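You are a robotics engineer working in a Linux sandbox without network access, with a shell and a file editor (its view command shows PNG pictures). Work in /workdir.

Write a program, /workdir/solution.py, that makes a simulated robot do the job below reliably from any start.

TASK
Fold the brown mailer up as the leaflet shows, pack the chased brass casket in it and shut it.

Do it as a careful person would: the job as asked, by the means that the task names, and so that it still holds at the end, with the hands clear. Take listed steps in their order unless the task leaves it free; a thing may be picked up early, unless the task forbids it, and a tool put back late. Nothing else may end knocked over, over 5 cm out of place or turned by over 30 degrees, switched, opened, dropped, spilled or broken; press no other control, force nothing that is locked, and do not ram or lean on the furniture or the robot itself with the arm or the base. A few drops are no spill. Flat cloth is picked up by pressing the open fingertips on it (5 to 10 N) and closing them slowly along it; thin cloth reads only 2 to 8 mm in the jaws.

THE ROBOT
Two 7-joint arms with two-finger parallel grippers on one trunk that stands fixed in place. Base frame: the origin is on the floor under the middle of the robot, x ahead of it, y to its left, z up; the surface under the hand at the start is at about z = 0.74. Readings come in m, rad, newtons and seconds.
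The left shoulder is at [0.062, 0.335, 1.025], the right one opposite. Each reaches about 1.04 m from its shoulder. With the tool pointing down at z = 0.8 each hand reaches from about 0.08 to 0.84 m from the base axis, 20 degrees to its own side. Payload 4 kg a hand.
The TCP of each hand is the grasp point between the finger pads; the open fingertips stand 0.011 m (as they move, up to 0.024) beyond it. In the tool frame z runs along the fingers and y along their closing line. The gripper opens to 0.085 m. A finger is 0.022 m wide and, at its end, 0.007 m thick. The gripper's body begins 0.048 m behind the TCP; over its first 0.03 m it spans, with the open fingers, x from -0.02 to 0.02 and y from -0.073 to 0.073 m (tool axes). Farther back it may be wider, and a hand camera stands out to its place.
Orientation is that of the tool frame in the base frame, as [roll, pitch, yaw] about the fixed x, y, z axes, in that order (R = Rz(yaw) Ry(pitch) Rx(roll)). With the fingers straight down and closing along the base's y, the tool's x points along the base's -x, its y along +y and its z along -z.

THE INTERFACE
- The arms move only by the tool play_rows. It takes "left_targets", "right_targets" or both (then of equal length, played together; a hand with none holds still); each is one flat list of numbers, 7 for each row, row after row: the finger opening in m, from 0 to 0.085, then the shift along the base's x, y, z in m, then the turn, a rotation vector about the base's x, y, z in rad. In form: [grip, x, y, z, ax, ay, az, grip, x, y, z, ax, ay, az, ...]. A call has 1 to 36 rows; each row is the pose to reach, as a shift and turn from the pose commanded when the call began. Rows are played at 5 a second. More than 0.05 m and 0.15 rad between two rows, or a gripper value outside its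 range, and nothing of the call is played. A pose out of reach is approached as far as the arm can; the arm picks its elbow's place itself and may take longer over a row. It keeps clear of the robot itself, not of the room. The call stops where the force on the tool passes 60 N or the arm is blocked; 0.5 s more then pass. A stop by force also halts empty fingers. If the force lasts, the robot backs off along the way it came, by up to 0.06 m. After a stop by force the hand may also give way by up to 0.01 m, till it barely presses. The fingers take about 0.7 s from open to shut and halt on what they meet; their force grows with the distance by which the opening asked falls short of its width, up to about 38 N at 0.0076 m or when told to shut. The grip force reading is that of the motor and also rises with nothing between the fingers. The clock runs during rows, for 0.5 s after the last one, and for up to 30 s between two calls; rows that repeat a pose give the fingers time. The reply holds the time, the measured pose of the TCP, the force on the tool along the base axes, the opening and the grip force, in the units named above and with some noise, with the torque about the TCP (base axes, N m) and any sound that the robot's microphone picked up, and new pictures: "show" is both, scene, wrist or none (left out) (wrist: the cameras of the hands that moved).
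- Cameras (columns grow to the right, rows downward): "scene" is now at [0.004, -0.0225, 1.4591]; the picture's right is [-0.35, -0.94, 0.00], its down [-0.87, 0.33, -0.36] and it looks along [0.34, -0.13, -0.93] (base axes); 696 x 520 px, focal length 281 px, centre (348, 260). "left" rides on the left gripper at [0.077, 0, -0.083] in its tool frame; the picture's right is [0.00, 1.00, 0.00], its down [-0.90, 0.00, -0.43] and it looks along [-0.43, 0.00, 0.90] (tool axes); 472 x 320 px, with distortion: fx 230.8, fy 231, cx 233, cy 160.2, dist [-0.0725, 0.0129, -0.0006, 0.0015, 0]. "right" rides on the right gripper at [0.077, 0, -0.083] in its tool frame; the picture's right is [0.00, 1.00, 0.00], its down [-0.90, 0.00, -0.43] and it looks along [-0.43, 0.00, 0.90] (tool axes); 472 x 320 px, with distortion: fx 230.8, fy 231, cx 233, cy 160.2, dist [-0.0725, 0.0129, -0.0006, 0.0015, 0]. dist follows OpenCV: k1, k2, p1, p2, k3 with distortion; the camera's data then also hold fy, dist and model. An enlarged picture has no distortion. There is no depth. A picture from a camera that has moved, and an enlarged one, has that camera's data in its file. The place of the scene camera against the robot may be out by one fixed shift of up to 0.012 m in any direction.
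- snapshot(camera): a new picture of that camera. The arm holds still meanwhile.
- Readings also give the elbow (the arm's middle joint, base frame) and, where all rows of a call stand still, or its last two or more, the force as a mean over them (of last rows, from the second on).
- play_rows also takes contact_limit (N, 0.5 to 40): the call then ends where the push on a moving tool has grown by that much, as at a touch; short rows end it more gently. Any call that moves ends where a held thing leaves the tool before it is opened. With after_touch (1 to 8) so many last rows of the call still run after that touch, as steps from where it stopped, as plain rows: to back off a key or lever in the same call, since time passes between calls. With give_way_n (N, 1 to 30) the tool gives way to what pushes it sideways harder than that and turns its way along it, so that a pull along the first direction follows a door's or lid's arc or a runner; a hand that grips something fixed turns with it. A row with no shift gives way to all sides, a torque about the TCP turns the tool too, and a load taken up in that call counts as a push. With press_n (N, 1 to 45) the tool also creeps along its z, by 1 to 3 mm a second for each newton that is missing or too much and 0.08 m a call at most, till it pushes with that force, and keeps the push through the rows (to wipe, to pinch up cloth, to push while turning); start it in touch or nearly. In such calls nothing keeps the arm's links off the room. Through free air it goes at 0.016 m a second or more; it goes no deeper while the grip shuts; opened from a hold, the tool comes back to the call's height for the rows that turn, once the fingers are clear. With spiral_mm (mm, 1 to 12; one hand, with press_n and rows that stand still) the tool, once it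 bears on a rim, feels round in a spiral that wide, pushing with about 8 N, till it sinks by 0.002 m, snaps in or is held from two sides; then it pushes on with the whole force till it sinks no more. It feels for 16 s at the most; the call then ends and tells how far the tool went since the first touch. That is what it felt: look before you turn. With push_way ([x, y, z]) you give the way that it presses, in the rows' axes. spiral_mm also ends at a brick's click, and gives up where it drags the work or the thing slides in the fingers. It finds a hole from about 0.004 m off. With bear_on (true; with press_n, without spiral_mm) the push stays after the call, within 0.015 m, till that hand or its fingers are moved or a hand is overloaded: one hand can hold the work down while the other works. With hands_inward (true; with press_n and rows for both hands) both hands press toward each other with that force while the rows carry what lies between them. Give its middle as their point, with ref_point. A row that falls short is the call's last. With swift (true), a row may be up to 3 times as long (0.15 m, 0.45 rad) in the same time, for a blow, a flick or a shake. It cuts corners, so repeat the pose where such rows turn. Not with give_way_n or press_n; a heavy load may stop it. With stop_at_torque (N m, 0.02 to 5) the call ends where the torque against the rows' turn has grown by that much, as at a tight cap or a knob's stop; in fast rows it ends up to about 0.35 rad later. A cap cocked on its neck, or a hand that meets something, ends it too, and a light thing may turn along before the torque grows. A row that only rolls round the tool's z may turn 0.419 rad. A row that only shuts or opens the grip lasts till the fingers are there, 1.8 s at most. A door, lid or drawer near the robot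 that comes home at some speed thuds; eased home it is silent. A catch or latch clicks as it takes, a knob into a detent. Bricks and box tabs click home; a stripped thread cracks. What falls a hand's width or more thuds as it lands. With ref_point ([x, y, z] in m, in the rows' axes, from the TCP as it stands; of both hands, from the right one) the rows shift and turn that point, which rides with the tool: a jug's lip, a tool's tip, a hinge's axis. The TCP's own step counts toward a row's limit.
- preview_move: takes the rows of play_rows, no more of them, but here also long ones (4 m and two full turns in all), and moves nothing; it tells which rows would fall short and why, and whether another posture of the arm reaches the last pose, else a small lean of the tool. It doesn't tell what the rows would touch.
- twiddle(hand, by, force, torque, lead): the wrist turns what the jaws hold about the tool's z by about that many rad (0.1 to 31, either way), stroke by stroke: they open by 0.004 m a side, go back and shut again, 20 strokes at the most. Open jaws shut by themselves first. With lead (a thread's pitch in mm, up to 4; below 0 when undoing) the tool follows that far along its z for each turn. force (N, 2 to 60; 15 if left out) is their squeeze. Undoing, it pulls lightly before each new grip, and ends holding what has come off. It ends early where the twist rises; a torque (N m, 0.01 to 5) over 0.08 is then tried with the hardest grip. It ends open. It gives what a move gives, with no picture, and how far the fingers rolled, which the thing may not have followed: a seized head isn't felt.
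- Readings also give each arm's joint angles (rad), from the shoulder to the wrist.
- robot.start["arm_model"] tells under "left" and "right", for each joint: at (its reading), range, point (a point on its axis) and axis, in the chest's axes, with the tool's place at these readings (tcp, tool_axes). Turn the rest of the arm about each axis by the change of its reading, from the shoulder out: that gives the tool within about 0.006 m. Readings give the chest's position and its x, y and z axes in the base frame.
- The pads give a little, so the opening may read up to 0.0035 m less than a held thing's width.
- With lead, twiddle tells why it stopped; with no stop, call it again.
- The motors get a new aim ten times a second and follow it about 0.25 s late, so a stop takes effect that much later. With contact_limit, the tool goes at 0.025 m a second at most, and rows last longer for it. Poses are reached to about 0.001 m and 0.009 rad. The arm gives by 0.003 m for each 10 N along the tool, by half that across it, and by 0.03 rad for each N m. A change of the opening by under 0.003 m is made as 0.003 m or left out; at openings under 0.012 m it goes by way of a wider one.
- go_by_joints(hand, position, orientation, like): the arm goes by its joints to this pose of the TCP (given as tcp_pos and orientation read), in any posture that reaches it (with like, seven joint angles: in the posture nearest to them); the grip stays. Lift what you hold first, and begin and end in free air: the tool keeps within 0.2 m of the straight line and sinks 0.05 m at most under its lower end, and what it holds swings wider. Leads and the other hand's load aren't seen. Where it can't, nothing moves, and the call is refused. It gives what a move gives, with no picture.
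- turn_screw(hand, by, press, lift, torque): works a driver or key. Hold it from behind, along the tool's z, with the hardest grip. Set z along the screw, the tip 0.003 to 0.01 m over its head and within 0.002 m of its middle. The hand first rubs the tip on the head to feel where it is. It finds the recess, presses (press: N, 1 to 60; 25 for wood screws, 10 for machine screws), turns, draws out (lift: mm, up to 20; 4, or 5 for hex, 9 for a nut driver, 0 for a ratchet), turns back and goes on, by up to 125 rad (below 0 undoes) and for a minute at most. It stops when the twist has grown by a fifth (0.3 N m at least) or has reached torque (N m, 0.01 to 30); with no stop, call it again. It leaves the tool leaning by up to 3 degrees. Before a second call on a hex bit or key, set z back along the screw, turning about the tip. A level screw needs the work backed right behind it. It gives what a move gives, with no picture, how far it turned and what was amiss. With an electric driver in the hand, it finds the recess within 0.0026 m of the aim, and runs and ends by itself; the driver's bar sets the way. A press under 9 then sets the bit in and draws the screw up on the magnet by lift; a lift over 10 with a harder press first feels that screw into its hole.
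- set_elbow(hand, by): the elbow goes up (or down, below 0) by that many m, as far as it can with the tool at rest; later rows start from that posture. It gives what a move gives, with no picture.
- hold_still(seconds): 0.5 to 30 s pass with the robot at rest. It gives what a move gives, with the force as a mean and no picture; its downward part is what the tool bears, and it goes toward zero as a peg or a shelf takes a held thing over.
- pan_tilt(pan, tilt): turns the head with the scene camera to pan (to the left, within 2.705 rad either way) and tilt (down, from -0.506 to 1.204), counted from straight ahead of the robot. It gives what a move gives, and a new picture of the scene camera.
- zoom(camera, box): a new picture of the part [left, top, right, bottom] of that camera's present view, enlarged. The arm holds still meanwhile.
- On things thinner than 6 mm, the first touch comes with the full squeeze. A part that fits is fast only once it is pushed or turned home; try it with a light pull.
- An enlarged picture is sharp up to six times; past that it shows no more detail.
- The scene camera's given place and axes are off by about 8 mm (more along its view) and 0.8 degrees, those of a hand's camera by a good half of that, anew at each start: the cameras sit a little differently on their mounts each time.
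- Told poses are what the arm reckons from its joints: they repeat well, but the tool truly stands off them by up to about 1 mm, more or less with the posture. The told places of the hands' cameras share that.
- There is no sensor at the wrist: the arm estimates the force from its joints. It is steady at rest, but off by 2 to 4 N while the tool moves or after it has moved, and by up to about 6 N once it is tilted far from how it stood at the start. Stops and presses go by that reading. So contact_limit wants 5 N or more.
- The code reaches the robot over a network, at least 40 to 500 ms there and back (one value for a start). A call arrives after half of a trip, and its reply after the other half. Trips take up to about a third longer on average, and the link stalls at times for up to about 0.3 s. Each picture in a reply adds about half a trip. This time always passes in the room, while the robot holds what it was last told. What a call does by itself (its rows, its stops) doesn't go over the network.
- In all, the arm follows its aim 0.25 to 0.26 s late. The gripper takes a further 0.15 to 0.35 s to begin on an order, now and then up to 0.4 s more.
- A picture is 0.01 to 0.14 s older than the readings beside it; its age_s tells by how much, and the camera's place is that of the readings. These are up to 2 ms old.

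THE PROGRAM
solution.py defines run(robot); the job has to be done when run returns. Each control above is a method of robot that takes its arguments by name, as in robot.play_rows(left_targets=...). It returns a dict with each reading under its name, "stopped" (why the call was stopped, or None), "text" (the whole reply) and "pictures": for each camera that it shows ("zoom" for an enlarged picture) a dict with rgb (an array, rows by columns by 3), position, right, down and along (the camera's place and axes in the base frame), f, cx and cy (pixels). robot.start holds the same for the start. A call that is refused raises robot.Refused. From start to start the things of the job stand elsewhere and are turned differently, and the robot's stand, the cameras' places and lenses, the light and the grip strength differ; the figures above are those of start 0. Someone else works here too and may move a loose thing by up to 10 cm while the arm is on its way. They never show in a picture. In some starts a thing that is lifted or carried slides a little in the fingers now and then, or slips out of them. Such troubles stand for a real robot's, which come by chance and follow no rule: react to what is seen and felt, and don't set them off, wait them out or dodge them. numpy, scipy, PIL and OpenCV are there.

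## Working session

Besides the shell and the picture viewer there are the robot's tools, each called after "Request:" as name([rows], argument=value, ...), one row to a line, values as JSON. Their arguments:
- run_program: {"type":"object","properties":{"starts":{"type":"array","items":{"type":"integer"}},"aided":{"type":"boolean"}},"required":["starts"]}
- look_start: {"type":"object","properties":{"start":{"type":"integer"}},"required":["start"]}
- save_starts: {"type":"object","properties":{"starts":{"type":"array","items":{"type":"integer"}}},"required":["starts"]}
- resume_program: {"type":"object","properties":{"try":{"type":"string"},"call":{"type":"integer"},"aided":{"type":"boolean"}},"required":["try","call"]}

Start 0 reads:
time_s: 0.0
left_tcp_pos: [0.5385, 0.0717, 1.0566]
left_orientation: [-3.14, 0.0, 3.142]
left_force: [0.0, 0.0, 0.0]
left_moment: [0.0, 0.0, 0.0]
left_opening: 0.0852
left_grasp_force: 0.1
left_joint angles: [0.284, 0.616, -0.44, 1.018, 0.248, 1.555, 2.489]
left_elbow: [0.2928, 0.2681, 1.37]
right_tcp_pos: [0.5314, -0.3332, 0.9815]
right_orientation: [-3.141, 0.002, -3.141]
right_force: [0.0, 0.0, 0.0]
right_moment: [0.0, 0.0, 0.0]
right_opening: 0.0852
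right_grasp_force: 0.0
right_joint angles: [-0.627, 0.682, -1.103, 1.482, 0.614, 1.354, 2.625]
right_elbow: [0.2661, -0.4901, 1.3549]
chest position: [0.0001, -0.0, 1.0248]
chest axes: [[1.0, 0.0004, 0.0], [-0.0004, 1.0, 0.0], [0.0, 0.0, 1.0]]
head pan, tilt: [-0.36, 1.201]
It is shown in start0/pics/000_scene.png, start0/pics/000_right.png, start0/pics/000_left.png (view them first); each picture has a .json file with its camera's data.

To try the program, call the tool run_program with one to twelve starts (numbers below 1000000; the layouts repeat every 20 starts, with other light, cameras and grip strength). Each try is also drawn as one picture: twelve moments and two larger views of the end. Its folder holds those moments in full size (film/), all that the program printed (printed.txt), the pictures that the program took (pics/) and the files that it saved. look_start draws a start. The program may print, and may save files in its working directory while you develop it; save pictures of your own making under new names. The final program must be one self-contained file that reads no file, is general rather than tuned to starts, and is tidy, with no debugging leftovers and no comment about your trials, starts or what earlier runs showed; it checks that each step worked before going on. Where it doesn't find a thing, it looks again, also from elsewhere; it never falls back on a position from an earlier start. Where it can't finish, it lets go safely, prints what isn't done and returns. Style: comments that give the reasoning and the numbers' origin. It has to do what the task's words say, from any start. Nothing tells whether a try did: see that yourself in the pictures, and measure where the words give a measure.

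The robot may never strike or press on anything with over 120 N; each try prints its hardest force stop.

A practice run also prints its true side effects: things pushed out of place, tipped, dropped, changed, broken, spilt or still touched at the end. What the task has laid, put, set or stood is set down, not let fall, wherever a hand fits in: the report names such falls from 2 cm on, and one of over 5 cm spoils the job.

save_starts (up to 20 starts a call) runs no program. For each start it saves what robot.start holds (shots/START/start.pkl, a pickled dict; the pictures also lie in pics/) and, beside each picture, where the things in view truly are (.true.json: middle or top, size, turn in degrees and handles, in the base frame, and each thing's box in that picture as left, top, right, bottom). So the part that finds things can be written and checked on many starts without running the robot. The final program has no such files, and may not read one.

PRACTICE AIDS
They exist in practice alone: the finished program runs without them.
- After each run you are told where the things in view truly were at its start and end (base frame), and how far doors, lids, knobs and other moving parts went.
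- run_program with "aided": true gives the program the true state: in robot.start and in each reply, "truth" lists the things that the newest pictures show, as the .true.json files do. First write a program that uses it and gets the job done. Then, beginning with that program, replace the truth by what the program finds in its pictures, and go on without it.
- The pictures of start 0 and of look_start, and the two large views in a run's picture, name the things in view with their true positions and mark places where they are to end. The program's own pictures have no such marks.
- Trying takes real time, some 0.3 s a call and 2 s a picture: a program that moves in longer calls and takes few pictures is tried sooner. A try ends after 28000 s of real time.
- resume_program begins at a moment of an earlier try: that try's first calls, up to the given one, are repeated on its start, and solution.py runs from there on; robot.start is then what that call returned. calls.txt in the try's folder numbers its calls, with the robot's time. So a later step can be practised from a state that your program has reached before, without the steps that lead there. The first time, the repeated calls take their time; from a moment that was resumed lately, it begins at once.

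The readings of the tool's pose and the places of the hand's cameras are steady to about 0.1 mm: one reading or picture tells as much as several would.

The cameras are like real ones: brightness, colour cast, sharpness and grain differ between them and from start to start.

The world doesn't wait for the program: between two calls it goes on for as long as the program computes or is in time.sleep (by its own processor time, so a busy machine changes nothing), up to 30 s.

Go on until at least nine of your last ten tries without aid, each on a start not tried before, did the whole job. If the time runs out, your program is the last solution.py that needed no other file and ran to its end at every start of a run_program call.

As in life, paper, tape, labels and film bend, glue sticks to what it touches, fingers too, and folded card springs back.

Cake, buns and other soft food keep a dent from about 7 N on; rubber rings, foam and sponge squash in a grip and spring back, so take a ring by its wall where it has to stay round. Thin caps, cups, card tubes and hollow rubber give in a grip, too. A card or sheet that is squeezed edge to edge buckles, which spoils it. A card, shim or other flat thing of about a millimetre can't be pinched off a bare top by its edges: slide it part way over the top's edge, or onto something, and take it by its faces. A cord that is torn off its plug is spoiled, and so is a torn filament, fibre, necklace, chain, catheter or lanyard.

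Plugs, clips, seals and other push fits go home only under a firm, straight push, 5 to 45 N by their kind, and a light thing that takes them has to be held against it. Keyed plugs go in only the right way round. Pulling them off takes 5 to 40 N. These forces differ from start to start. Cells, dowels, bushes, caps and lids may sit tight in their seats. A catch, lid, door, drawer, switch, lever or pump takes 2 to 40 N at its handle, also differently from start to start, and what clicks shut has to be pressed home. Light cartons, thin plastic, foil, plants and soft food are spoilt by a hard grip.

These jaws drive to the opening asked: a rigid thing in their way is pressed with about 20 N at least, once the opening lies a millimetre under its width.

```bash
cd /workdir; ls -laR . | head -50; cat start0/pics/*.json
```

```text
.:
total 16
drwxr-xr-x  4 agent agent 4096 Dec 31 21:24 .
drwxr-xr-x 22 root  root  4096 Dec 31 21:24 ..
drwxr-xr-x  2 agent agent 4096 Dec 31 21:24 pics
drwxr-xr-x  3 agent agent 4096 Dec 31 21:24 start0

./pics:
total 8
drwxr-xr-x 2 agent agent 4096 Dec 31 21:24 .
drwxr-xr-x 4 agent agent 4096 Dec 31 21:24 ..

./start0:
total 12
drwxr-xr-x 3 agent agent 4096 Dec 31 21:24 .
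drwxr-xr-x 4 agent agent 4096 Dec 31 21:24 ..
drwxr-xr-x 2 agent agent 4096 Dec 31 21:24 pics

./start0/pics:
total 960
drwxr-xr-x 2 agent agent   4096 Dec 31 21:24 .
drwxr-xr-x 3 agent agent   4096 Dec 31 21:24 ..
-rw-r--r-- 1 agent agent    274 Jan  1  1970 000_left.json
-rw-r--r-- 1 agent agent 236688 Jan  1  1970 000_left.png
-rw-r--r-- 1 agent agent    275 Jan  1  1970 000_right.json
-rw-r--r-- 1 agent agent 233552 Jan  1  1970 000_right.png
-rw-r--r-- 1 agent agent    197 Jan  1  1970 000_scene.json
-rw-r--r-- 1 agent agent 486844 Jan  1  1970 000_scene.png
{"position": [0.4613, 0.0712, 1.1403], "right": [0.0011, 1.0, -0.0001], "down": [0.9027, -0.001, 0.4304], "along": [0.4304, -0.0005, -0.9027], "f": 230.8, "cx": 233.0, "cy": 160.2, "fy": 231.0, "dist": [-0.0725, 0.0129, -0.0006, 0.0015, 0], "model": "radial", "age_s": 0.04}{"position": [0.4548, -0.3335, 1.0645], "right": [0.0004, 1.0, 0.0011], "down": [0.9019, -0.0008, 0.4319], "along": [0.4319, 0.0008, -0.9019], "f": 230.8, "cx": 233.0, "cy": 160.2, "fy": 231.0, "dist": [-0.0725, 0.0129, -0.0006, 0.0015, 0], "model": "radial", "age_s": 0.025}{"position": [0.004, -0.0225, 1.4591], "right": [-0.351, -0.9364, 0.0], "down": [-0.8728, 0.3271, -0.3624], "along": [0.3393, -0.1272, -0.932], "f": 281.3, "cx": 348.0, "cy": 260.0, "age_s": 0.046}
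```

View /workdir/start0/pics/000_scene.png

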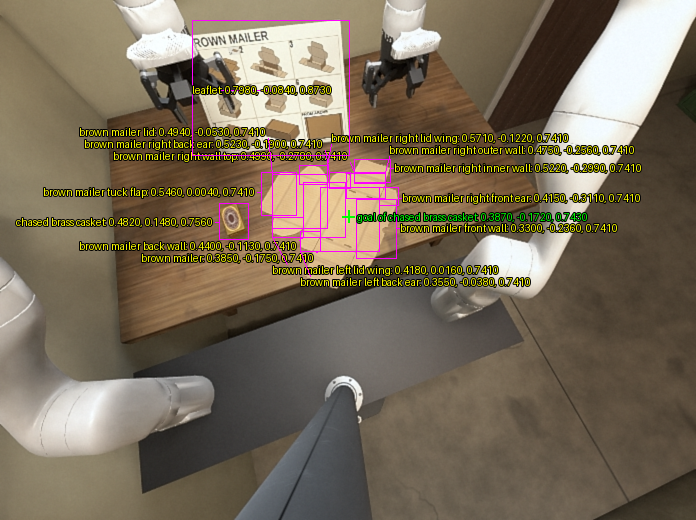

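View /workdir/start0/pics/000_right.png

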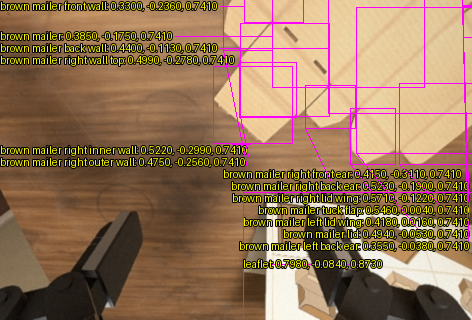

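View /workdir/start0/pics/000_left.png

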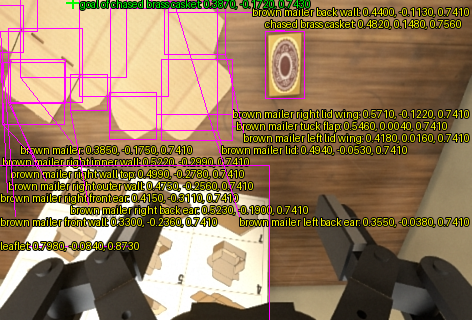

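Request:
save_starts(starts=[0,1,2,3,4,5,6,7,8,9,10,11,12,13,14,15,16,17,18,19])

```text
shots/0: start.pkl, pics/000_scene.true.json, pics/000_right.true.json, pics/000_left.true.json
shots/1: start.pkl, pics/000_scene.true.json, pics/000_right.true.json, pics/000_left.true.json
shots/2: start.pkl, pics/000_scene.true.json, pics/000_right.true.json, pics/000_left.true.json
shots/3: start.pkl, pics/000_scene.true.json, pics/000_right.true.json, pics/000_left.true.json
shots/4: start.pkl, pics/000_scene.true.json, pics/000_right.true.json, pics/000_left.true.json
shots/5: start.pkl, pics/000_scene.true.json, pics/000_right.true.json, pics/000_left.true.json
shots/6: start.pkl, pics/000_scene.true.json, pics/000_right.true.json, pics/000_left.true.json
shots/7: start.pkl, pics/000_scene.true.json, pics/000_right.true.json, pics/000_left.true.json
shots/8: start.pkl, pics/000_scene.true.json, pics/000_right.true.json, pics/000_left.true.json
shots/9: start.pkl, pics/000_scene.true.json, pics/000_right.true.json, pics/000_left.true.json
shots/10: start.pkl, pics/000_scene.true.json, pics/000_right.true.json, pics/000_left.true.json
shots/11: start.pkl, pics/000_scene.true.json, pics/000_right.true.json, pics/000_left.true.json
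shots/12: start.pkl, pics/000_scene.true.json, pics/000_right.true.json, pics/000_left.true.json
shots/13: start.pkl, pics/000_scene.true.json, pics/000_right.true.json, pics/000_left.true.json
shots/14: start.pkl, pics/000_scene.true.json, pics/000_right.true.json, pics/000_left.true.json
shots/15: start.pkl, pics/000_scene.true.json, pics/000_right.true.json, pics/000_left.true.json
shots/16: start.pkl, pics/000_scene.true.json, pics/000_right.true.json, pics/000_left.true.json
shots/17: start.pkl, pics/000_scene.true.json, pics/000_right.true.json, pics/000_left.true.json
shots/18: start.pkl, pics/000_scene.true.json, pics/000_right.true.json, pics/000_left.true.json
shots/19: start.pkl, pics/000_scene.true.json, pics/000_right.true.json, pics/000_left.true.json
```

```bash
cd /workdir; ls -R shots | head -40; nproc; free -g; python3 -V; python3 -c "import cv2, scipy, numpy; print(cv2.__version__, scipy.__version__, numpy.__version__)"; pip list 2>/dev/null | head -80
```

```text
shots:
0
1
10
11
12
13
14
15
16
17
18
19
2
3
4
5
6
7
8
9

shots/0:
pics
start.pkl

shots/0/pics:
000_left.json
000_left.png
000_left.true.json
000_right.json
000_right.png
000_right.true.json
000_scene.json
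000_scene.png
000_scene.true.json

shots/1:
pics
start.pkl
2
               total        used        free      shared  buff/cache   available
Mem:               3           0           3           0           0           3
Swap:              0           0           0
Python 3.13.15
4.12.0 1.16.1 2.3.5
```

```bash
cd /workdir; cat shots/0/pics/000_scene.true.json; echo; python3 -c "
import pickle
s=pickle.load(open('shots/0/start.pkl','rb'))
for k,v in s.items():
    if k=='pictures':
        for c,p in v.items(): print(c,{a:(b if a!='rgb' else b.shape) for a,b in p.items()})
    else: print(k,repr(v))
"
python3 -c "
from PIL import Image
W,H=696,520
for part in range(4):
    im=Image.new('RGB',(W*3,H*2))
    for i in range(5):
        s=part*5+i
        im.paste(Image.open(f'shots/{s}/pics/000_scene.png'),((i%3)*W,(i//3)*H))
    im.save(f'pics/m{part}.png')
"
```

```text
{"time_s": 0.0, "things": [{"name": "brown mailer", "centre": [0.385, -0.175, 0.741], "size": [0.186, 0.108, 0.003], "yaw": -42.0, "tilt": 0, "foot_top_z": [0.74, 0.743], "box": [320, 187, 379, 251]}, {"name": "chased brass casket", "centre": [0.482, 0.148, 0.756], "size": [0.092, 0.052, 0.031], "yaw": -176.0, "tilt": 0, "foot_top_z": [0.74, 0.771], "box": [219, 203, 248, 239]}, {"name": "brown mailer inside", "top": [0.387, -0.172, 0.743], "size": [0.142, 0.081], "yaw": -42.0}, {"name": "brown mailer right inner wall", "centre": [0.522, -0.299, 0.741], "handles": [[0.537, -0.312, 0.741]], "moves": "turns", "axis": [-0.67, -0.74, 0.0], "pivot": [0.501, -0.28, 0.741], "now": 0.0, "shut_open": [90.0, 0.0], "box": [354, 159, 390, 182]}, {"name": "brown mailer right wall top", "centre": [0.499, -0.278, 0.741], "moves": "turns", "axis": [-0.67, -0.74, 0.0], "pivot": [0.496, -0.275, 0.741], "now": 0.0, "shut_open":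 [90.0, 0.0], "box": [354, 172, 385, 183]}, {"name": "brown mailer right outer wall", "centre": [0.475, -0.256, 0.741], "moves": "turns", "axis": [-0.67, -0.74, 0.0], "pivot": [0.454, -0.237, 0.741], "now": -0.0, "shut_open": [90.0, 0.0], "box": [346, 173, 385, 198]}, {"name": "brown mailer right front ear", "centre": [0.415, -0.311, 0.741], "handles": [[0.431, -0.32, 0.741]], "moves": "turns", "axis": [-0.67, -0.74, 0.0], "pivot": [0.396, -0.297, 0.741], "now": -0.0, "shut_open": [90.0, 0.0], "box": [379, 187, 398, 205]}, {"name": "brown mailer right back ear", "centre": [0.523, -0.19, 0.741], "handles": [[0.534, -0.206, 0.741]], "moves": "turns", "axis": [-0.67, -0.74, 0.0], "pivot": [0.507, -0.173, 0.741], "now": 0.0, "shut_open": [90.0, 0.0], "box": [329, 172, 350, 188]}, {"name": "brown mailer right lid wing", "centre": [0.571, -0.122, 0.741], "handles": [[0.593, -0.126, 0.741]], "moves": "turns", "axis": [-0.67, -0.74, 0.0], "pivot": [0.554, -0.109, 0.741], "now": 0.0, "shut_open": [90.0, 0.0], "box": [299, 165, 327, 184]}, {"name": "brown mailer tuck flap", "centre": [0.546, 0.004, 0.741], "handles": [[0.557, 0.017, 0.741]], "moves": "turns", "axis": [0.74, -0.67, 0.0], "pivot": [0.529, -0.015, 0.741], "now": -0.0, "shut_open": [90.0, 0.0], "box": [261, 172, 296, 215]}, {"name": "brown mailer front wall", "centre": [0.33, -0.236, 0.741], "moves": "turns", "axis": [-0.74, 0.67, 0.0], "pivot": [0.349, -0.215, 0.741], "now": 0.0, "shut_open": [90.0, 0.0], "box": [356, 199, 396, 258]}, {"name": "brown mailer back wall", "centre": [0.44, -0.113, 0.741], "moves": "turns", "axis": [0.74, -0.67, 0.0], "pivot": [0.421, -0.135, 0.741], "now": -0.0, "shut_open": [90.0, 0.0], "box": [303, 182, 345, 237]}, {"name": "brown mailer left lid wing", "centre": [0.418, 0.016, 0.741],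 "handles": [[0.412, 0.037, 0.741]], "moves": "turns", "axis": [0.67, 0.74, 0.0], "pivot": [0.432, 0.0, 0.741], "now": 0.0, "shut_open": [90.0, 0.0], "box": [272, 217, 303, 237]}, {"name": "brown mailer lid", "centre": [0.494, -0.053, 0.741], "moves": "turns", "axis": [0.74, -0.67, 0.0], "pivot": [0.459, -0.092, 0.741], "now": -0.0, "shut_open": [90.0, 0.0], "box": [272, 174, 327, 228]}, {"name": "leaflet", "centre": [0.798, -0.084, 0.873], "size": [0.42, 0.193, 0.265], "yaw": -101.0, "tilt": 0, "foot_top_z": [0.74, 1.005], "box": [192, 20, 349, 155]}, {"name": "brown mailer left back ear", "centre": [0.355, -0.038, 0.741], "handles": [[0.339, -0.029, 0.741]], "moves": "turns", "axis": [0.67, 0.74, 0.0], "pivot": [0.374, -0.053, 0.741], "now": 0.0, "shut_open": [90.0, 0.0], "box": [300, 231, 320, 251]}]}
stopped None
text 'time_s: 0.0\nleft_tcp_pos: [0.5385, 0.0717, 1.0566]\nleft_orientation: [-3.14, 0.0, 3.142]\nleft_force: [0.0, 0.0, 0.0]\nleft_moment: [0.0, 0.0, 0.0]\nleft_opening: 0.0852\nleft_grasp_force: 0.1\nleft_joint angles: [0.284, 0.616, -0.44, 1.018, 0.248, 1.555, 2.489]\nleft_elbow: [0.2928, 0.2681, 1.37]\nright_tcp_pos: [0.5314, -0.3332, 0.9815]\nright_orientation: [-3.141, 0.002, -3.141]\nright_force: [0.0, 0.0, 0.0]\nright_moment: [0.0, 0.0, 0.0]\nright_opening: 0.0852\nright_grasp_force: 0.0\nright_joint angles: [-0.627, 0.682, -1.103, 1.482, 0.614, 1.354, 2.625]\nright_elbow: [0.2661, -0.4901, 1.3549]\nchest position: [0.0001, -0.0, 1.0248]\nchest axes: [[1.0, 0.0004, 0.0], [-0.0004, 1.0, 0.0], [0.0, 0.0, 1.0]]\nhead pan, tilt: [-0.36, 1.201]'
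time_s 0.0
left_tcp_pos [0.5385, 0.0717, 1.0566]
left_orientation [-3.14, 0.0, 3.142]
left_force [0.0, 0.0, 0.0]
left_moment [0.0, 0.0, 0.0]
left_opening 0.0852
left_grasp_force 0.1
left_joint angles [0.284, 0.616, -0.44, 1.018, 0.248, 1.555, 2.489]
left_elbow [0.2928, 0.2681, 1.37]
right_tcp_pos [0.5314, -0.3332, 0.9815]
right_orientation [-3.141, 0.002, -3.141]
right_force [0.0, 0.0, 0.0]
right_moment [0.0, 0.0, 0.0]
right_opening 0.0852
right_grasp_force 0.0
right_joint angles [-0.627, 0.682, -1.103, 1.482, 0.614, 1.354, 2.625]
right_elbow [0.2661, -0.4901, 1.3549]
chest position [0.0001, -0.0, 1.0248]
chest axes [[1.0, 0.0004, 0.0], [-0.0004, 1.0, 0.0], [0.0, 0.0, 1.0]]
head pan, tilt [-0.36, 1.201]
scene {'position': array([ 0.004 , -0.0225,  1.4591]), 'right': array([-0.351 , -0.9364,  0.    ]), 'down': array([-0.8728,  0.3271, -0.3624]), 'along': array([ 0.3393, -0.1272, -0.932 ]), 'f': 281.3, 'cx': 348.0, 'cy': 260.0, 'age_s': 0.046, 'rgb': (520, 696, 3)}
right {'position': array([ 0.4548, -0.3335,  1.0645]), 'right': array([4.0e-04, 1.0e+00, 1.1e-03]), 'down': array([ 9.019e-01, -8.000e-04,  4.319e-01]), 'along': array([ 4.319e-01,  8.000e-04, -9.019e-01]), 'f': 230.8, 'cx': 233.0, 'cy': 160.2, 'fy': 231.0, 'dist': array([-0.0725,  0.0129, -0.0006,  0.0015,  0.    ]), 'model': 'radial', 'age_s': 0.025, 'rgb': (320, 472, 3)}
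left {'position': array([0.4613, 0.0712, 1.1403]), 'right': array([ 1.1e-03,  1.0e+00, -1.0e-04]), 'down': array([ 0.9027, -0.001 ,  0.4304]), 'along': array([ 4.304e-01, -5.000e-04, -9.027e-01]), 'f': 230.8, 'cx': 233.0, 'cy': 160.2, 'fy': 231.0, 'dist': array([-0.0725,  0.0129, -0.0006,  0.0015,  0.    ]), 'model': 'radial', 'age_s': 0.04, 'rgb': (320, 472, 3)}
arm_model {'left': {'at': [0.28379, 0.61645, -0.43912, 1.01735, 0.24714, 1.55422, 2.48832], 'range': [[-3.05433, 3.05433], [-2.19911, 2.19911], [-3.05433, 3.05433], [0.03491, 2.53073], [-3.05433, 3.05433], [-2.04204, 2.04204], [-3.05433, 3.05433]], 'point': [[0.06, 0.33, -0.1284], [0.0615, 0.3352, 0.0], [0.1801, 0.3072, 0.1717], [0.2931, 0.2683, 0.3449], [0.4548, 0.1366, 0.343], [0.5387, 0.072, 0.3413], [0.5385, 0.0717, 0.1739]], 'axis': [[0.0, 0.0, -1.0], [0.2799, 0.96, 0.0], [0.555, -0.1619, 0.8159], [0.5864, 0.7718, -0.2458], [0.7936, -0.6082, -0.0163], [0.6083, 0.7937, -0.0013], [-0.0006, -0.0011, -1.0]], 'slides': [False, False, False, False, False, False, False], 'tcp': [0.5384, 0.0715, 0.0318], 'tool_axes': [[-1.0, 0.0007, 0.0006], [0.0007, 1.0, -0.0011], [-0.0006, -0.0011, -1.0]]}, 'right': {'at': [-0.6271, 0.6826, -1.10287, 1.48213, 0.6147, 1.3535, 2.62498], 'range': [[-3.05433, 3.05433], [-2.19911, 2.19911], [-3.05433, 3.05433], [0.03491, 2.53073], [-3.05433, 3.05433], [-2.04204, 2.04204], [-3.05433, 3.05433]], 'point': [[0.06, -0.33, -0.1284], [0.0568, -0.3344, 0.0], [0.1606, -0.4174, 0.1632], [0.2662, -0.4904, 0.3301], [0.4413, -0.3849, 0.2889], [0.5311, -0.3336, 0.2661], [0.5312, -0.3334, 0.0987]], 'axis': [[0.0, 0.0, 1.0], [0.5868, 0.8097, 0.0], [-0.5108, 0.3702, -0.7759], [-0.2961, 0.7716, 0.563], [-0.8492, -0.4825, 0.2147], [-0.4941, 0.8694, -0.0003], [-0.0009, -0.0002, 1.0]], 'slides': [False, False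, False, False, False, False, False], 'tcp': [0.5313, -0.3334, -0.0434], 'tool_axes': [[-1.0, -0.0001, -0.0009], [-0.0001, 1.0, 0.0002], [0.0009, 0.0002, -1.0]]}}
```

View /workdir/pics/m0.png

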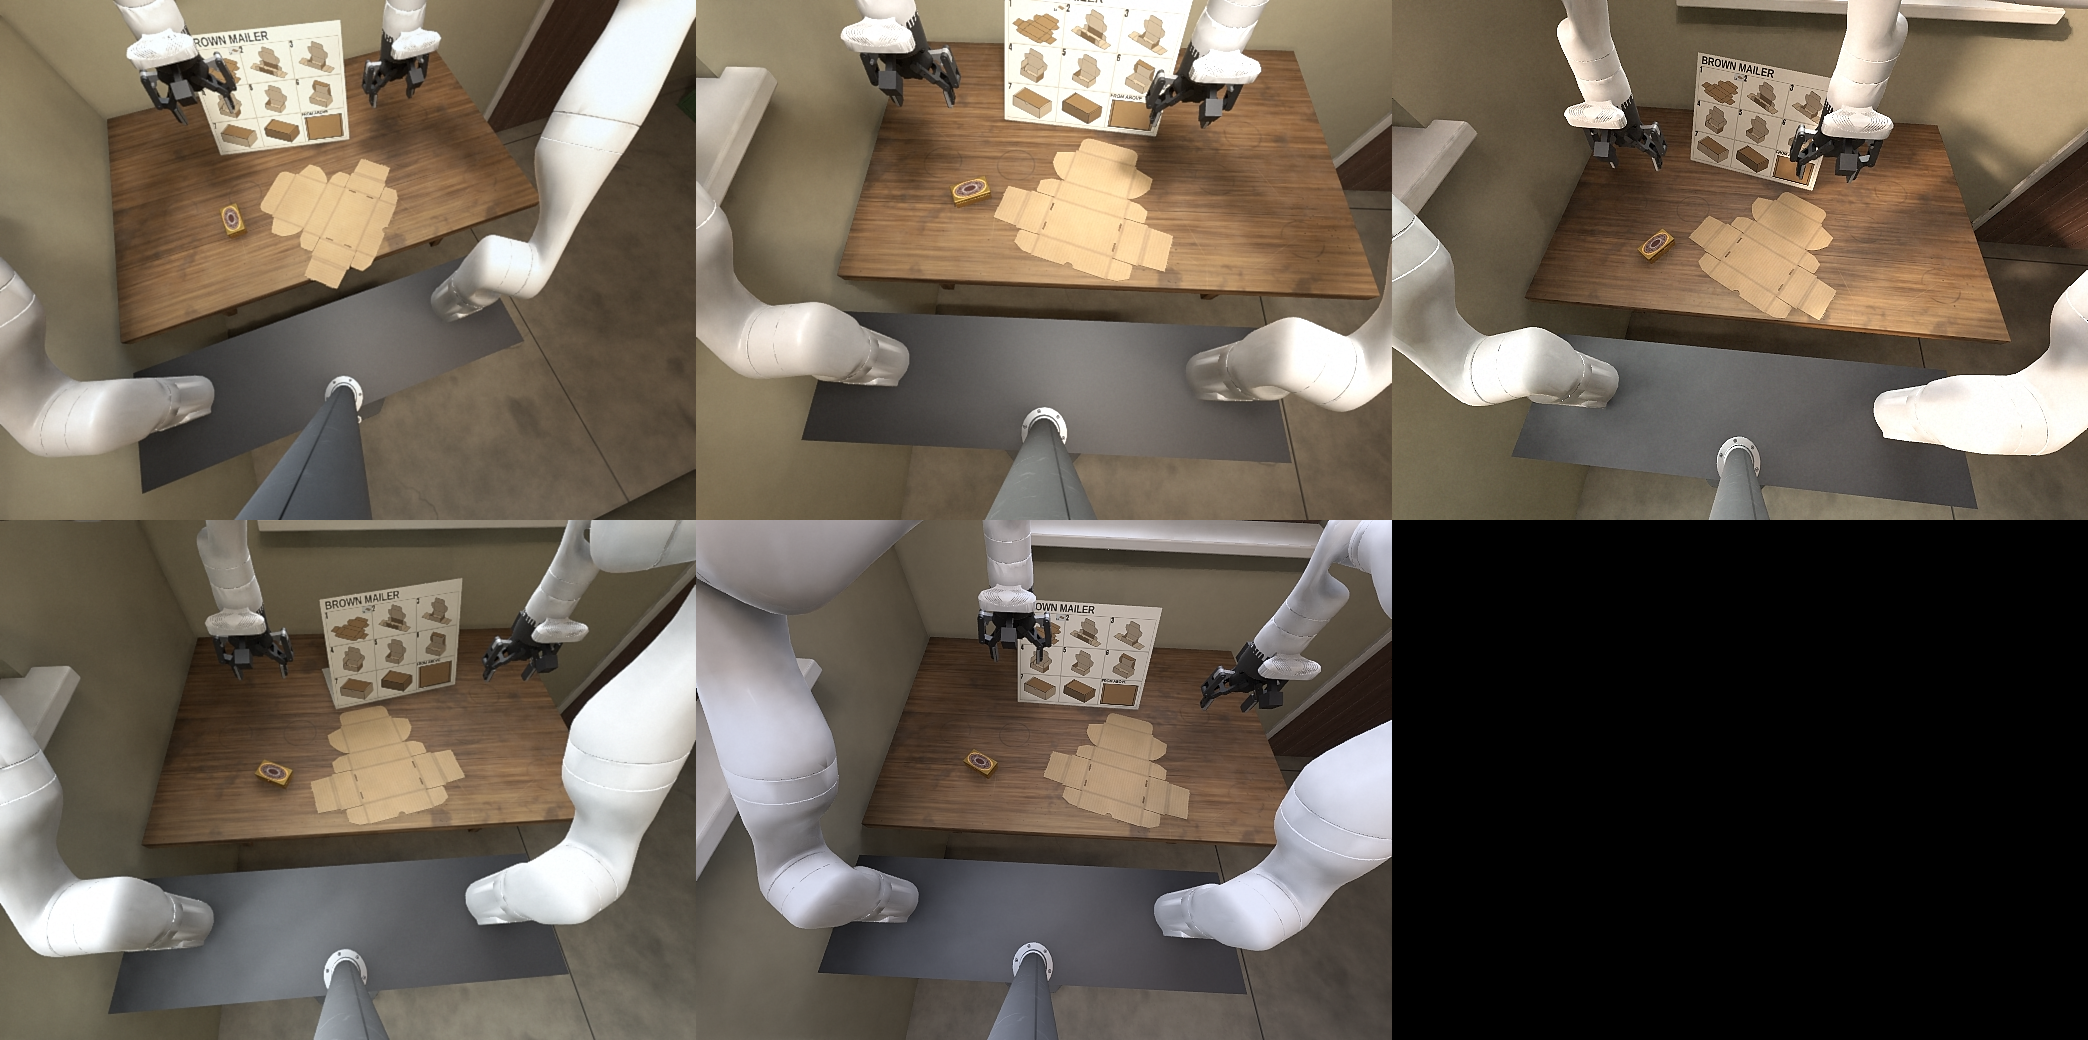

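```bash
cd /workdir; python3 -c "
import json
for s in range(20):
    T={}
    for c in ['scene','left','right']:
        for t in json.load(open(f'shots/{s}/pics/000_{c}.true.json'))['things']:
            T[t['name']]=t
    import pickle
    st=pickle.load(open(f'shots/{s}/start.pkl','rb'))
    print(s, len(T))
    for n,t in T.items():
        if 'moves' not in t: print('   ',n,t.get('centre',t.get('top')),t['size'],t['yaw'])
"
```

```text
0 16
    brown mailer [0.385, -0.175, 0.741] [0.186, 0.108, 0.003] -42.0
    chased brass casket [0.482, 0.148, 0.756] [0.092, 0.052, 0.031] -176.0
    brown mailer inside [0.387, -0.172, 0.743] [0.142, 0.081] -42.0
    leaflet [0.798, -0.084, 0.873] [0.42, 0.193, 0.265] -101.0
1 16
    brown mailer [0.393, -0.074, 0.741] [0.186, 0.108, 0.003] -107.0
    chased brass casket [0.472, 0.204, 0.756] [0.092, 0.052, 0.031] 112.0
    brown mailer inside [0.397, -0.075, 0.743] [0.142, 0.081] -107.0
2 16
    brown mailer [0.402, -0.013, 0.741] [0.186, 0.108, 0.003] -120.0
    chased brass casket [0.421, 0.274, 0.756] [0.092, 0.052, 0.031] 143.0
    brown mailer inside [0.406, -0.015, 0.743] [0.142, 0.081] -120.0
3 16
    brown mailer [0.391, -0.149, 0.741] [0.186, 0.108, 0.003] -79.0
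    chased brass casket [0.418, 0.166, 0.756] [0.092, 0.052, 0.031] -116.0
    brown mailer inside [0.394, -0.149, 0.743] [0.142, 0.081] -79.0
    leaflet [0.794, -0.2, 0.873] [0.42, 0.193, 0.265] -78.0
4 16
    brown mailer [0.408, -0.219, 0.741] [0.186, 0.108, 0.003] -106.0
    chased brass casket [0.444, 0.188, 0.756] [0.092, 0.052, 0.031] -119.0
    brown mailer inside [0.411, -0.22, 0.743] [0.142, 0.081] -106.0
5 16
    brown mailer [0.431, -0.103, 0.741] [0.186, 0.108, 0.003] -76.0
    chased brass casket [0.408, 0.206, 0.756] [0.092, 0.052, 0.031] -35.0
    brown mailer inside [0.435, -0.102, 0.743] [0.142, 0.081] -76.0
6 16
    brown mailer [0.4, -0.114, 0.741] [0.186, 0.108, 0.003] -117.0
    chased brass casket [0.464, 0.247, 0.756] [0.092, 0.052, 0.031] 113.0
    brown mailer inside [0.403, -0.116, 0.743] [0.142, 0.081] -117.0
7 16
    brown mailer [0.389, -0.129, 0.741] [0.186, 0.108, 0.003] -99.0
    chased brass casket [0.429, 0.223, 0.756] [0.092, 0.052, 0.031] 130.0
    brown mailer inside [0.393, -0.13, 0.743] [0.142, 0.081] -99.0
8 16
    brown mailer [0.346, -0.039, 0.741] [0.186, 0.108, 0.003] -82.0
    chased brass casket [0.355, 0.221, 0.756] [0.092, 0.052, 0.031] -42.0
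    brown mailer inside [0.35, -0.038, 0.743] [0.142, 0.081] -82.0
9 16
    brown mailer [0.422, -0.143, 0.741] [0.186, 0.108, 0.003] -120.0
    chased brass casket [0.473, 0.155, 0.756] [0.092, 0.052, 0.031] 142.0
    brown mailer inside [0.425, -0.145, 0.743] [0.142, 0.081] -120.0
10 16
    brown mailer [0.433, -0.209, 0.741] [0.186, 0.108, 0.003] -65.0
    chased brass casket [0.51, 0.154, 0.756] [0.092, 0.052, 0.031] -97.0
    brown mailer inside [0.436, -0.207, 0.743] [0.142, 0.081] -65.0
11 16
    brown mailer [0.425, -0.164, 0.741] [0.186, 0.108, 0.003] -101.0
    chased brass casket [0.441, 0.222, 0.756] [0.092, 0.052, 0.031] 111.0
    brown mailer inside [0.429, -0.165, 0.743] [0.142, 0.081] -101.0
12 16
    brown mailer [0.465, -0.12, 0.741] [0.186, 0.108, 0.003] -109.0
    chased brass casket [0.531, 0.255, 0.756] [0.092, 0.052, 0.031] -119.0
    brown mailer inside [0.468, -0.121, 0.743] [0.142, 0.081] -109.0
13 16
    brown mailer [0.444, -0.134, 0.741] [0.186, 0.108, 0.003] -101.0
    chased brass casket [0.419, 0.208, 0.756] [0.092, 0.052, 0.031] 87.0
    brown mailer inside [0.448, -0.135, 0.743] [0.142, 0.081] -101.0
14 16
    brown mailer [0.382, -0.059, 0.741] [0.186, 0.108, 0.003] -61.0
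    chased brass casket [0.394, 0.219, 0.756] [0.092, 0.052, 0.031] -38.0
    brown mailer inside [0.385, -0.057, 0.743] [0.142, 0.081] -61.0
15 16
    brown mailer [0.328, -0.224, 0.741] [0.186, 0.108, 0.003] -61.0
    chased brass casket [0.402, 0.182, 0.756] [0.092, 0.052, 0.031] 173.0
    brown mailer inside [0.332, -0.222, 0.743] [0.142, 0.081] -61.0
    leaflet [0.763, -0.233, 0.873] [0.42, 0.193, 0.265] -104.0
16 16
    brown mailer [0.393, -0.098, 0.741] [0.186, 0.108, 0.003] -89.0
    chased brass casket [0.482, 0.241, 0.756] [0.092, 0.052, 0.031] 25.0
    brown mailer inside [0.397, -0.098, 0.743] [0.142, 0.081] -89.0
17 16
    brown mailer [0.373, -0.172, 0.741] [0.186, 0.108, 0.003] -70.0
    chased brass casket [0.392, 0.19, 0.756] [0.092, 0.052, 0.031] -85.0
    brown mailer inside [0.377, -0.171, 0.743] [0.142, 0.081] -70.0
18 16
    brown mailer [0.434, -0.125, 0.741] [0.186, 0.108, 0.003] -94.0
    chased brass casket [0.466, 0.178, 0.756] [0.092, 0.052, 0.031] 32.0
    brown mailer inside [0.438, -0.126, 0.743] [0.142, 0.081] -94.0
19 16
    brown mailer [0.446, -0.093, 0.741] [0.186, 0.108, 0.003] -78.0
    chased brass casket [0.527, 0.199, 0.756] [0.092, 0.052, 0.031] -119.0
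    brown mailer inside [0.45, -0.092, 0.743] [0.142, 0.081] -78.0
```

```bash
cd /workdir; cat > solution.py <<'EOF'
import numpy as np, json
def run(robot):
    print(json.dumps(robot.start.get('truth'),indent=0) if 'truth' in robot.start else None)
    # leaflet in start 3: 320..462 x 58..190
    r=robot.zoom(camera='scene', box=[310,50,475,195]); print(r['text'])
    for b in ([320,75,400,135],[380,70,465,130],[325,110,405,170],[380,105,465,165],[325,135,405,195],[385,130,465,190]):
        r=robot.zoom(camera='scene', box=b)
    r=robot.zoom(camera='scene', box=[295,175,480,315]); print({k:v for k,v in r['pictures']['zoom'].items() if k!='rgb'}, r['pictures']['zoom']['rgb'].shape)
EOF
```

```text
(no output)
```

Request:
run_program(starts=[3], aided=true)

```text
start 3: the program ran to its end; ended at 3 s after 8 calls; force stops 0; side effects: none; picture: runs/002_start3/film.png
truly, at the start (base frame, m): brown mailer middle [0.391, -0.149, 0.741], turned -79.0 degrees; chased brass casket middle [0.418, 0.166, 0.756], turned -116.0 degrees; brown mailer inside top [0.394, -0.149, 0.743], turned -79.0 degrees; brown mailer right inner wall middle [0.427, -0.331, 0.741], turned to 0.0 degrees (shut 90.0, open 0.0); brown mailer right wall top middle [0.421, -0.3, 0.741], turned to 0.0 degrees (shut 90.0, open 0.0); brown mailer right back ear middle [0.493, -0.245, 0.741], turned to 0.0 degrees (shut 90.0, open 0.0); brown mailer right outer wall middle [0.415, -0.269, 0.741], turned to -0.0 degrees (shut 90.0, open 0.0); brown mailer right lid wing middle [0.572, -0.218, 0.741], turned to 0.0 degrees (shut 90.0, open 0.0); brown mailer left lid wing middle [0.531, -0.016, 0.741], turned to 0.0 degrees (shut 90.0, open 0.0); brown mailer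 left back ear middle [0.448, -0.022, 0.741], turned to 0.0 degrees (shut 90.0, open 0.0); brown mailer right front ear middle [0.333, -0.277, 0.741], turned to -0.0 degrees (shut 90.0, open 0.0); brown mailer left inner wall middle [0.354, 0.032, 0.741], turned to 0.0 degrees (shut 90.0, open 0.0); brown mailer left wall top middle [0.36, 0.002, 0.741], turned to 0.0 degrees (shut 90.0, open 0.0); brown mailer left outer wall middle [0.366, -0.03, 0.741], turned to -0.0 degrees (shut 90.0, open 0.0); brown mailer back wall middle [0.472, -0.133, 0.741], turned to -0.0 degrees (shut 90.0, open 0.0); leaflet middle [0.794, -0.2, 0.873], turned -78.0 degrees
truly, at the end (base frame, m): brown mailer middle [0.391, -0.149, 0.741], turned -79.0 degrees; chased brass casket middle [0.418, 0.166, 0.756], turned -116.0 degrees; brown mailer inside top [0.394, -0.149, 0.743], turned -79.0 degrees; brown mailer right inner wall middle [0.427, -0.331, 0.741], turned to 0.0 degrees (shut 90.0, open 0.0); brown mailer right wall top middle [0.421, -0.3, 0.741], turned to 0.0 degrees (shut 90.0, open 0.0); brown mailer right back ear middle [0.493, -0.245, 0.741], turned to 0.0 degrees (shut 90.0, open 0.0); brown mailer right outer wall middle [0.415, -0.269, 0.741], turned to -0.0 degrees (shut 90.0, open 0.0); brown mailer right lid wing middle [0.572, -0.218, 0.741], turned to 0.0 degrees (shut 90.0, open 0.0); brown mailer left lid wing middle [0.531, -0.016, 0.741], turned to 0.0 degrees (shut 90.0, open 0.0); brown mailer left back ear middle [0.448, -0.022, 0.741], turned to 0.0 degrees (shut 90.0, open 0.0); brown mailer right front ear middle [0.333, -0.277, 0.741], turned to -0.0 degrees (shut 90.0, open 0.0); brown mailer left inner wall middle [0.354, 0.032, 0.741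], turned to 0.0 degrees (shut 90.0, open 0.0); brown mailer left wall top middle [0.36, 0.002, 0.741], turned to 0.0 degrees (shut 90.0, open 0.0); brown mailer left outer wall middle [0.366, -0.03, 0.741], turned to -0.0 degrees (shut 90.0, open 0.0); brown mailer back wall middle [0.472, -0.133, 0.741], turned to -0.0 degrees (shut 90.0, open 0.0); leaflet middle [0.794, -0.2, 0.873], turned -78.0 degrees
truly, parts that move: brown mailer right inner wall turns from 90 (shut) to 0 (open) degrees: 0 at the start, 0 to 0 on the way, 0 at the end; brown mailer right wall top turns from 90 (shut) to 0 (open) degrees: 0 at the start, 0 to 0 on the way, 0 at the end; brown mailer right back ear turns from 90 (shut) to 0 (open) degrees: 0 at the start, 0 to 0 on the way, 0 at the end; brown mailer right outer wall turns from 90 (shut) to 0 (open) degrees: -0 at the start, -0 to -0 on the way, -0 at the end; brown mailer right lid wing turns from 90 (shut) to 0 (open) degrees: 0 at the start, 0 to 0 on the way, 0 at the end; brown mailer left lid wing turns from 90 (shut) to 0 (open) degrees: 0 at the start, 0 to 0 on the way, 0 at the end; brown mailer left back ear turns from 90 (shut) to 0 (open) degrees: 0 at the start, 0 to 0 on the way, 0 at the end; brown mailer right front ear turns from 90 (shut) to 0 (open) degrees: -0 at the start, -0 to -0 on the way, -0 at the end
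,
0.741
],
"now": 0.0,
"shut_open": [
90.0,
0.0
]
},
{
"name": "brown mailer right outer wall",
"centre": [
0.415,
-0.269,
0.741
],
"moves": "turns",
"axis": [
-0.98,
-0.2,
0.0
],
"pivot": [
0.409,
-0.241,
0.741
],
"now": -0.0,
"shut_open": [
90.0,
0.0
]
},
{
"name": "brown mailer right lid wing",
"centre": [
0.572,
-0.218,
0.741
],
"handles": [
[
0.586,
-0.234,
0.741
]
],
"moves": "turns",
"axis": [
-0.98,
-0.2,
0.0
],
"pivot": [
0.565,
-0.198,
0.741
],
"now": 0.0,
"shut_open": [
90.0,
0.0
]
},
{
"name": "brown mailer left lid wing",
"centre": [
0.531,
-0.016,
0.741
],
"handles": [
[
0.538,
0.005,
0.741
]
],
"moves": "turns",
"axis": [
0.98,
0.2,
0.0
],
"pivot": [
0.533,
-0.037,
0.741
],
"now": 0.0,
"shut_open": [
90.0,
0.0
]
},
{
"name": "brown mailer left back ear",
"centre": [
0.448,
-0.022,
0.741
],
"handles": [
[
0.44,
-0.005,
0.741
]
],
"moves": "turns",
"axis": [
0.98,
0.2,
0.0
],
"pivot": [
0.454,
-0.045,
0.741
],
"now": 0.0,
"shut_open": [
90.0,
0.0
]
},
{
"name": "brown mailer right front ear",
"centre": [
0.333,
-0.277,
0.741
],
"handles": [
[
0.341,
-0.294,
0.741
]
],
"moves": "turns",
"axis": [
-0.98,
-0.2,
0.0
],
"pivot": [
0.327,
-0.254,
0.741
],
"now": -0.0,
"shut_open": [
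90.0,
0.0
]
},
{
"name": "brown mailer left inner wall",
"centre": [
0.354,
0.032,
0.741
],
"handles": [
[
0.35,
0.052,
0.741
]
],
"moves": "turns",
"axis": [
0.98,
0.2,
0.0
],
"pivot": [
0.36,
0.005,
0.741
],
"now": 0.0,
"shut_open": [
90.0,
0.0
]
},
{
"name": "brown mailer left wall top",
"centre": [
0.36,
0.002,
0.741
],
"moves": "turns",
"axis": [
0.98,
0.2,
0.0
],
"pivot": [
0.361,
-0.002,
0.741
],
"now": 0.0,
"shut_open": [
90.0,
0.0
]
},
{
"name": "brown mailer left outer wall",
"centre": [
0.366,
-0.03,
0.741
],
"moves": "turns",
"axis": [
0.98,
0.2,
0.0
],
"pivot": [
0.372,
-0.058,
0.741
],
"now": -0.0,
"shut_open": [
90.0,
0.0
]
},
{
"name": "brown mailer back wall",
"centre": [
0.472,
-0.133,
0.741
],
"moves": "turns",
"axis": [
0.2,
-0.98,
0.0
],
"pivot": [
0.444,
-0.139,
0.741
],
"now": -0.0,
"shut_open": [
90.0,
0.0
]
},
{
"name": "leaflet",
"centre": [
0.794,
-0.2,
0.873
],
"size": [
0.42,
0.193,
0.265
],
"yaw": -78.0,
"tilt": 0,
"foot_top_z": [
0.74,
1.005
]
}
]
3.59 times; it has an f, cx and cy of its own
{'position': array([ 0.0183, -0.005 ,  1.4669]), 'right': array([-0.0674, -0.9977,  0.    ]), 'down': array([-0.8831,  0.0597, -0.4654]), 'along': array([ 0.4643, -0.0314, -0.8851]), 'f': 1079.8, 'cx': 201.3, 'cy': 315.7, 'age_s': 0.025} (520, 696, 3)
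```

```bash
cd /workdir; ls -R runs/002_start3; cat runs/002_start3/calls.txt
```

```text
runs/002_start3:
calls.txt
film
film.png
pics
printed.txt
solution.py

runs/002_start3/film:
00_0s.png
01_0s.png
02_0s.png
03_0s.png
04_0s.png
05_0s.png
06_3s.png
07_3s.png
08_3s.png
09_3s.png
10_3s.png
11_3s.png

runs/002_start3/pics:
000_left.json
000_left.png
000_right.json
000_right.png
000_scene.json
000_scene.png
001_zoom.json
001_zoom.png
002_zoom.json
002_zoom.png
003_zoom.json
003_zoom.png
004_zoom.json
004_zoom.png
005_zoom.json
005_zoom.png
006_zoom.json
006_zoom.png
007_zoom.json
007_zoom.png
008_zoom.json
008_zoom.png
1 0.2 s zoom
2 0.6 s zoom
3 1.1 s zoom
4 1.5 s zoom
5 1.9 s zoom
6 2.4 s zoom
7 2.8 s zoom
8 3.2 s zoom
```

View /workdir/runs/002_start3/pics/001_zoom.png

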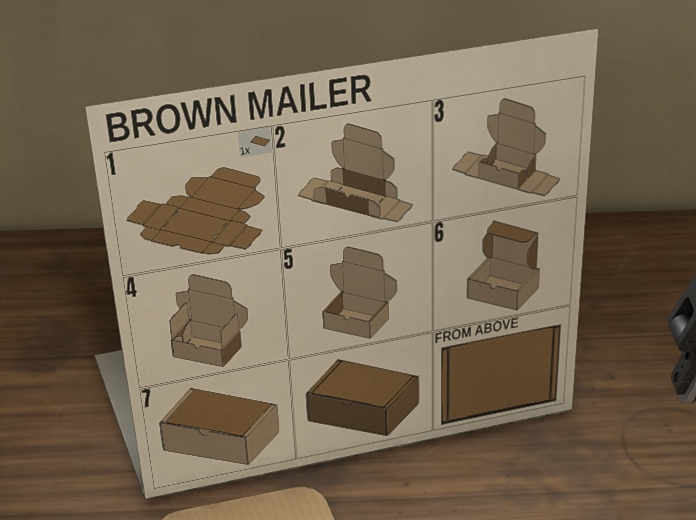

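View /workdir/runs/002_start3/pics/008_zoom.png

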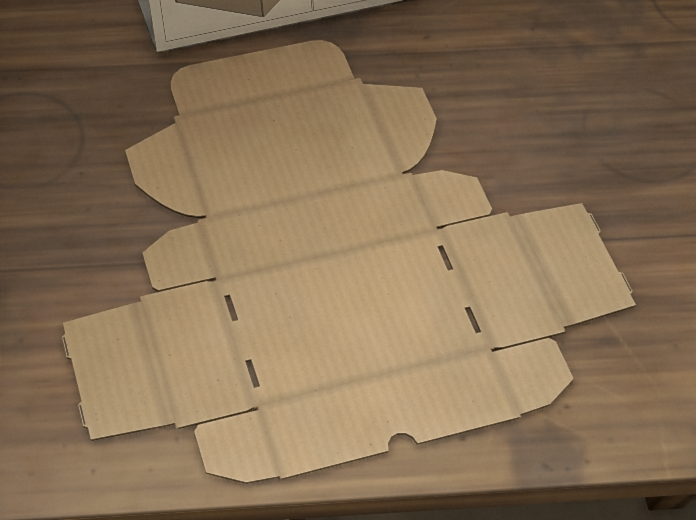

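View /workdir/runs/002_start3/film.png

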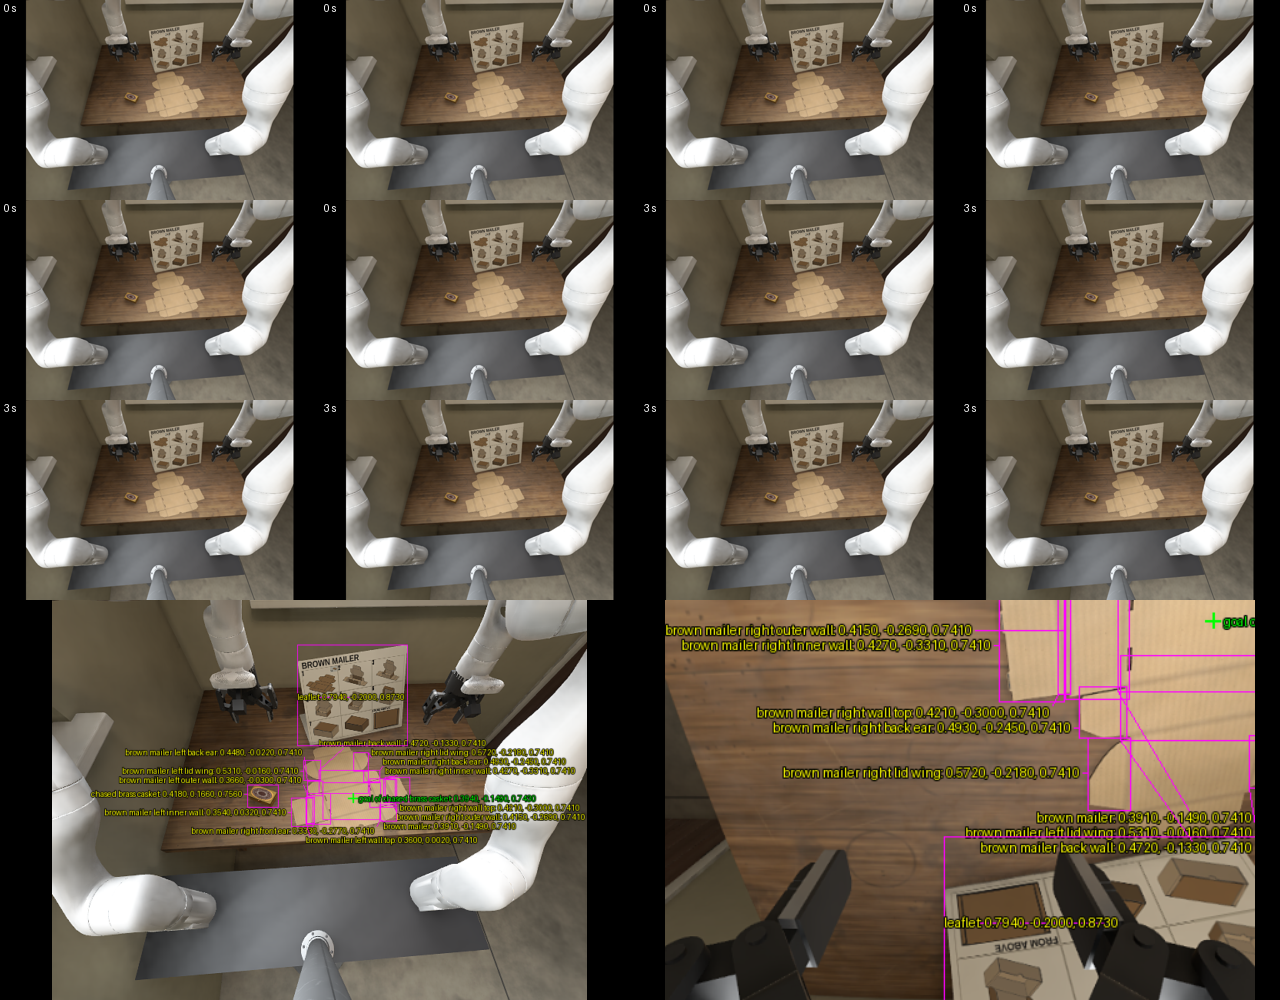

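```bash
cd /workdir; python3 -c "
from PIL import Image
ims=[Image.open(f'runs/002_start3/pics/00{i}_zoom.png') for i in range(2,8)]
W,H=696,520
im=Image.new('RGB',(W*3,H*2))
for i,a in enumerate(ims): im.paste(a,((i%3)*W,(i//3)*H))
im.save('pics/leaf.png')
"
cat > geo.py <<'EOF'
import json, numpy as np
from collections import defaultdict
acc=defaultdict(list)
for s in range(20):
    T={}
    for c in ['scene','left','right']:
        for t in json.load(open(f'shots/{s}/pics/000_{c}.true.json'))['things']:
            T[t['name']]=t
    m=T['brown mailer']; c=np.array(m['centre']); a=np.radians(m['yaw'])
    # refine yaw
    R=np.array([[np.cos(a),np.sin(a),0],[-np.sin(a),np.cos(a),0],[0,0,1]])
    for n,t in T.items():
        if 'moves' in t:
            acc[n].append(np.concatenate([R@(np.array(t['centre'])-c),R@(np.array(t['pivot'])-c),R@np.array(t['axis'])/1000, R@(np.array(t.get('handles',[c])[0])-c)]))
np.set_printoptions(precision=1,suppress=True,linewidth=200)
for n,v in sorted(acc.items()):
    print(f'{n:35s}',len(v),np.mean(v,0)*1000)
EOF
python3 geo.py
```

```text
brown mailer back wall              20 [-0.2 82.6  0.  -0.2 54.   0.   1.   0.   0.   0.   0.   0. ]
brown mailer front wall             9 [  0.2 -82.3   0.    0.1 -54.1   0.   -1.   -0.    0.    0.    0.    0. ]
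brown mailer left back ear          17 [-113.7   80.9    0.   -90.    82.9    0.    -0.     1.     0.  -132.1   76.9    0. ]
brown mailer left front ear         5 [-113.2  -81.4    0.   -89.6  -83.5    0.    -0.     1.     0.  -131.6  -77.5    0. ]
brown mailer left inner wall        17 [-185.1   -0.6    0.  -157.1   -0.4    0.    -0.     1.     0.  -205.5   -0.5    0. ]
brown mailer left lid wing          15 [-103.1  163.8    0.   -82.3  161.5    0.    -0.     1.     0.  -122.2  175.     0. ]
brown mailer left outer wall        14 [-122.    -0.4    0.   -93.4   -0.3    0.    -0.     1.     0.     0.     0.     0. ]
brown mailer left wall top          17 [-154.    -0.5    0.  -150.3   -0.4    0.    -0.     1.     0.     0.     0.     0. ]
brown mailer lid                    18 [ -0.4 163.4   0.   -0.2 110.9   0.    1.    0.    0.    0.    0.    0. ]
brown mailer right back ear         20 [113.3  81.3   0.   89.8  83.2   0.    0.   -1.    0.  131.8  77.3   0. ]
brown mailer right front ear        14 [113.6 -81.1   0.   90.  -83.3   0.    0.   -1.    0.  131.9 -77.2   0. ]
brown mailer right inner wall       19 [185.    0.2   0.  157.    0.1   0.    0.   -1.    0.  205.3   0.2   0. ]
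brown mailer right lid wing         18 [102.5 164.2   0.   81.7 161.8   0.    0.   -1.    0.  121.7 175.4   0. ]
brown mailer right outer wall       20 [121.9   0.1   0.   93.1   0.    0.    0.   -1.    0.    0.    0.    0. ]
brown mailer right wall top         20 [153.8   0.2   0.  150.2   0.1   0.    0.   -1.    0.    0.    0.    0. ]
brown mailer tuck flap              14 [ -0.4 240.6   0.   -0.5 215.5   0.    1.    0.    0.   -0.4 257.5   0. ]
```

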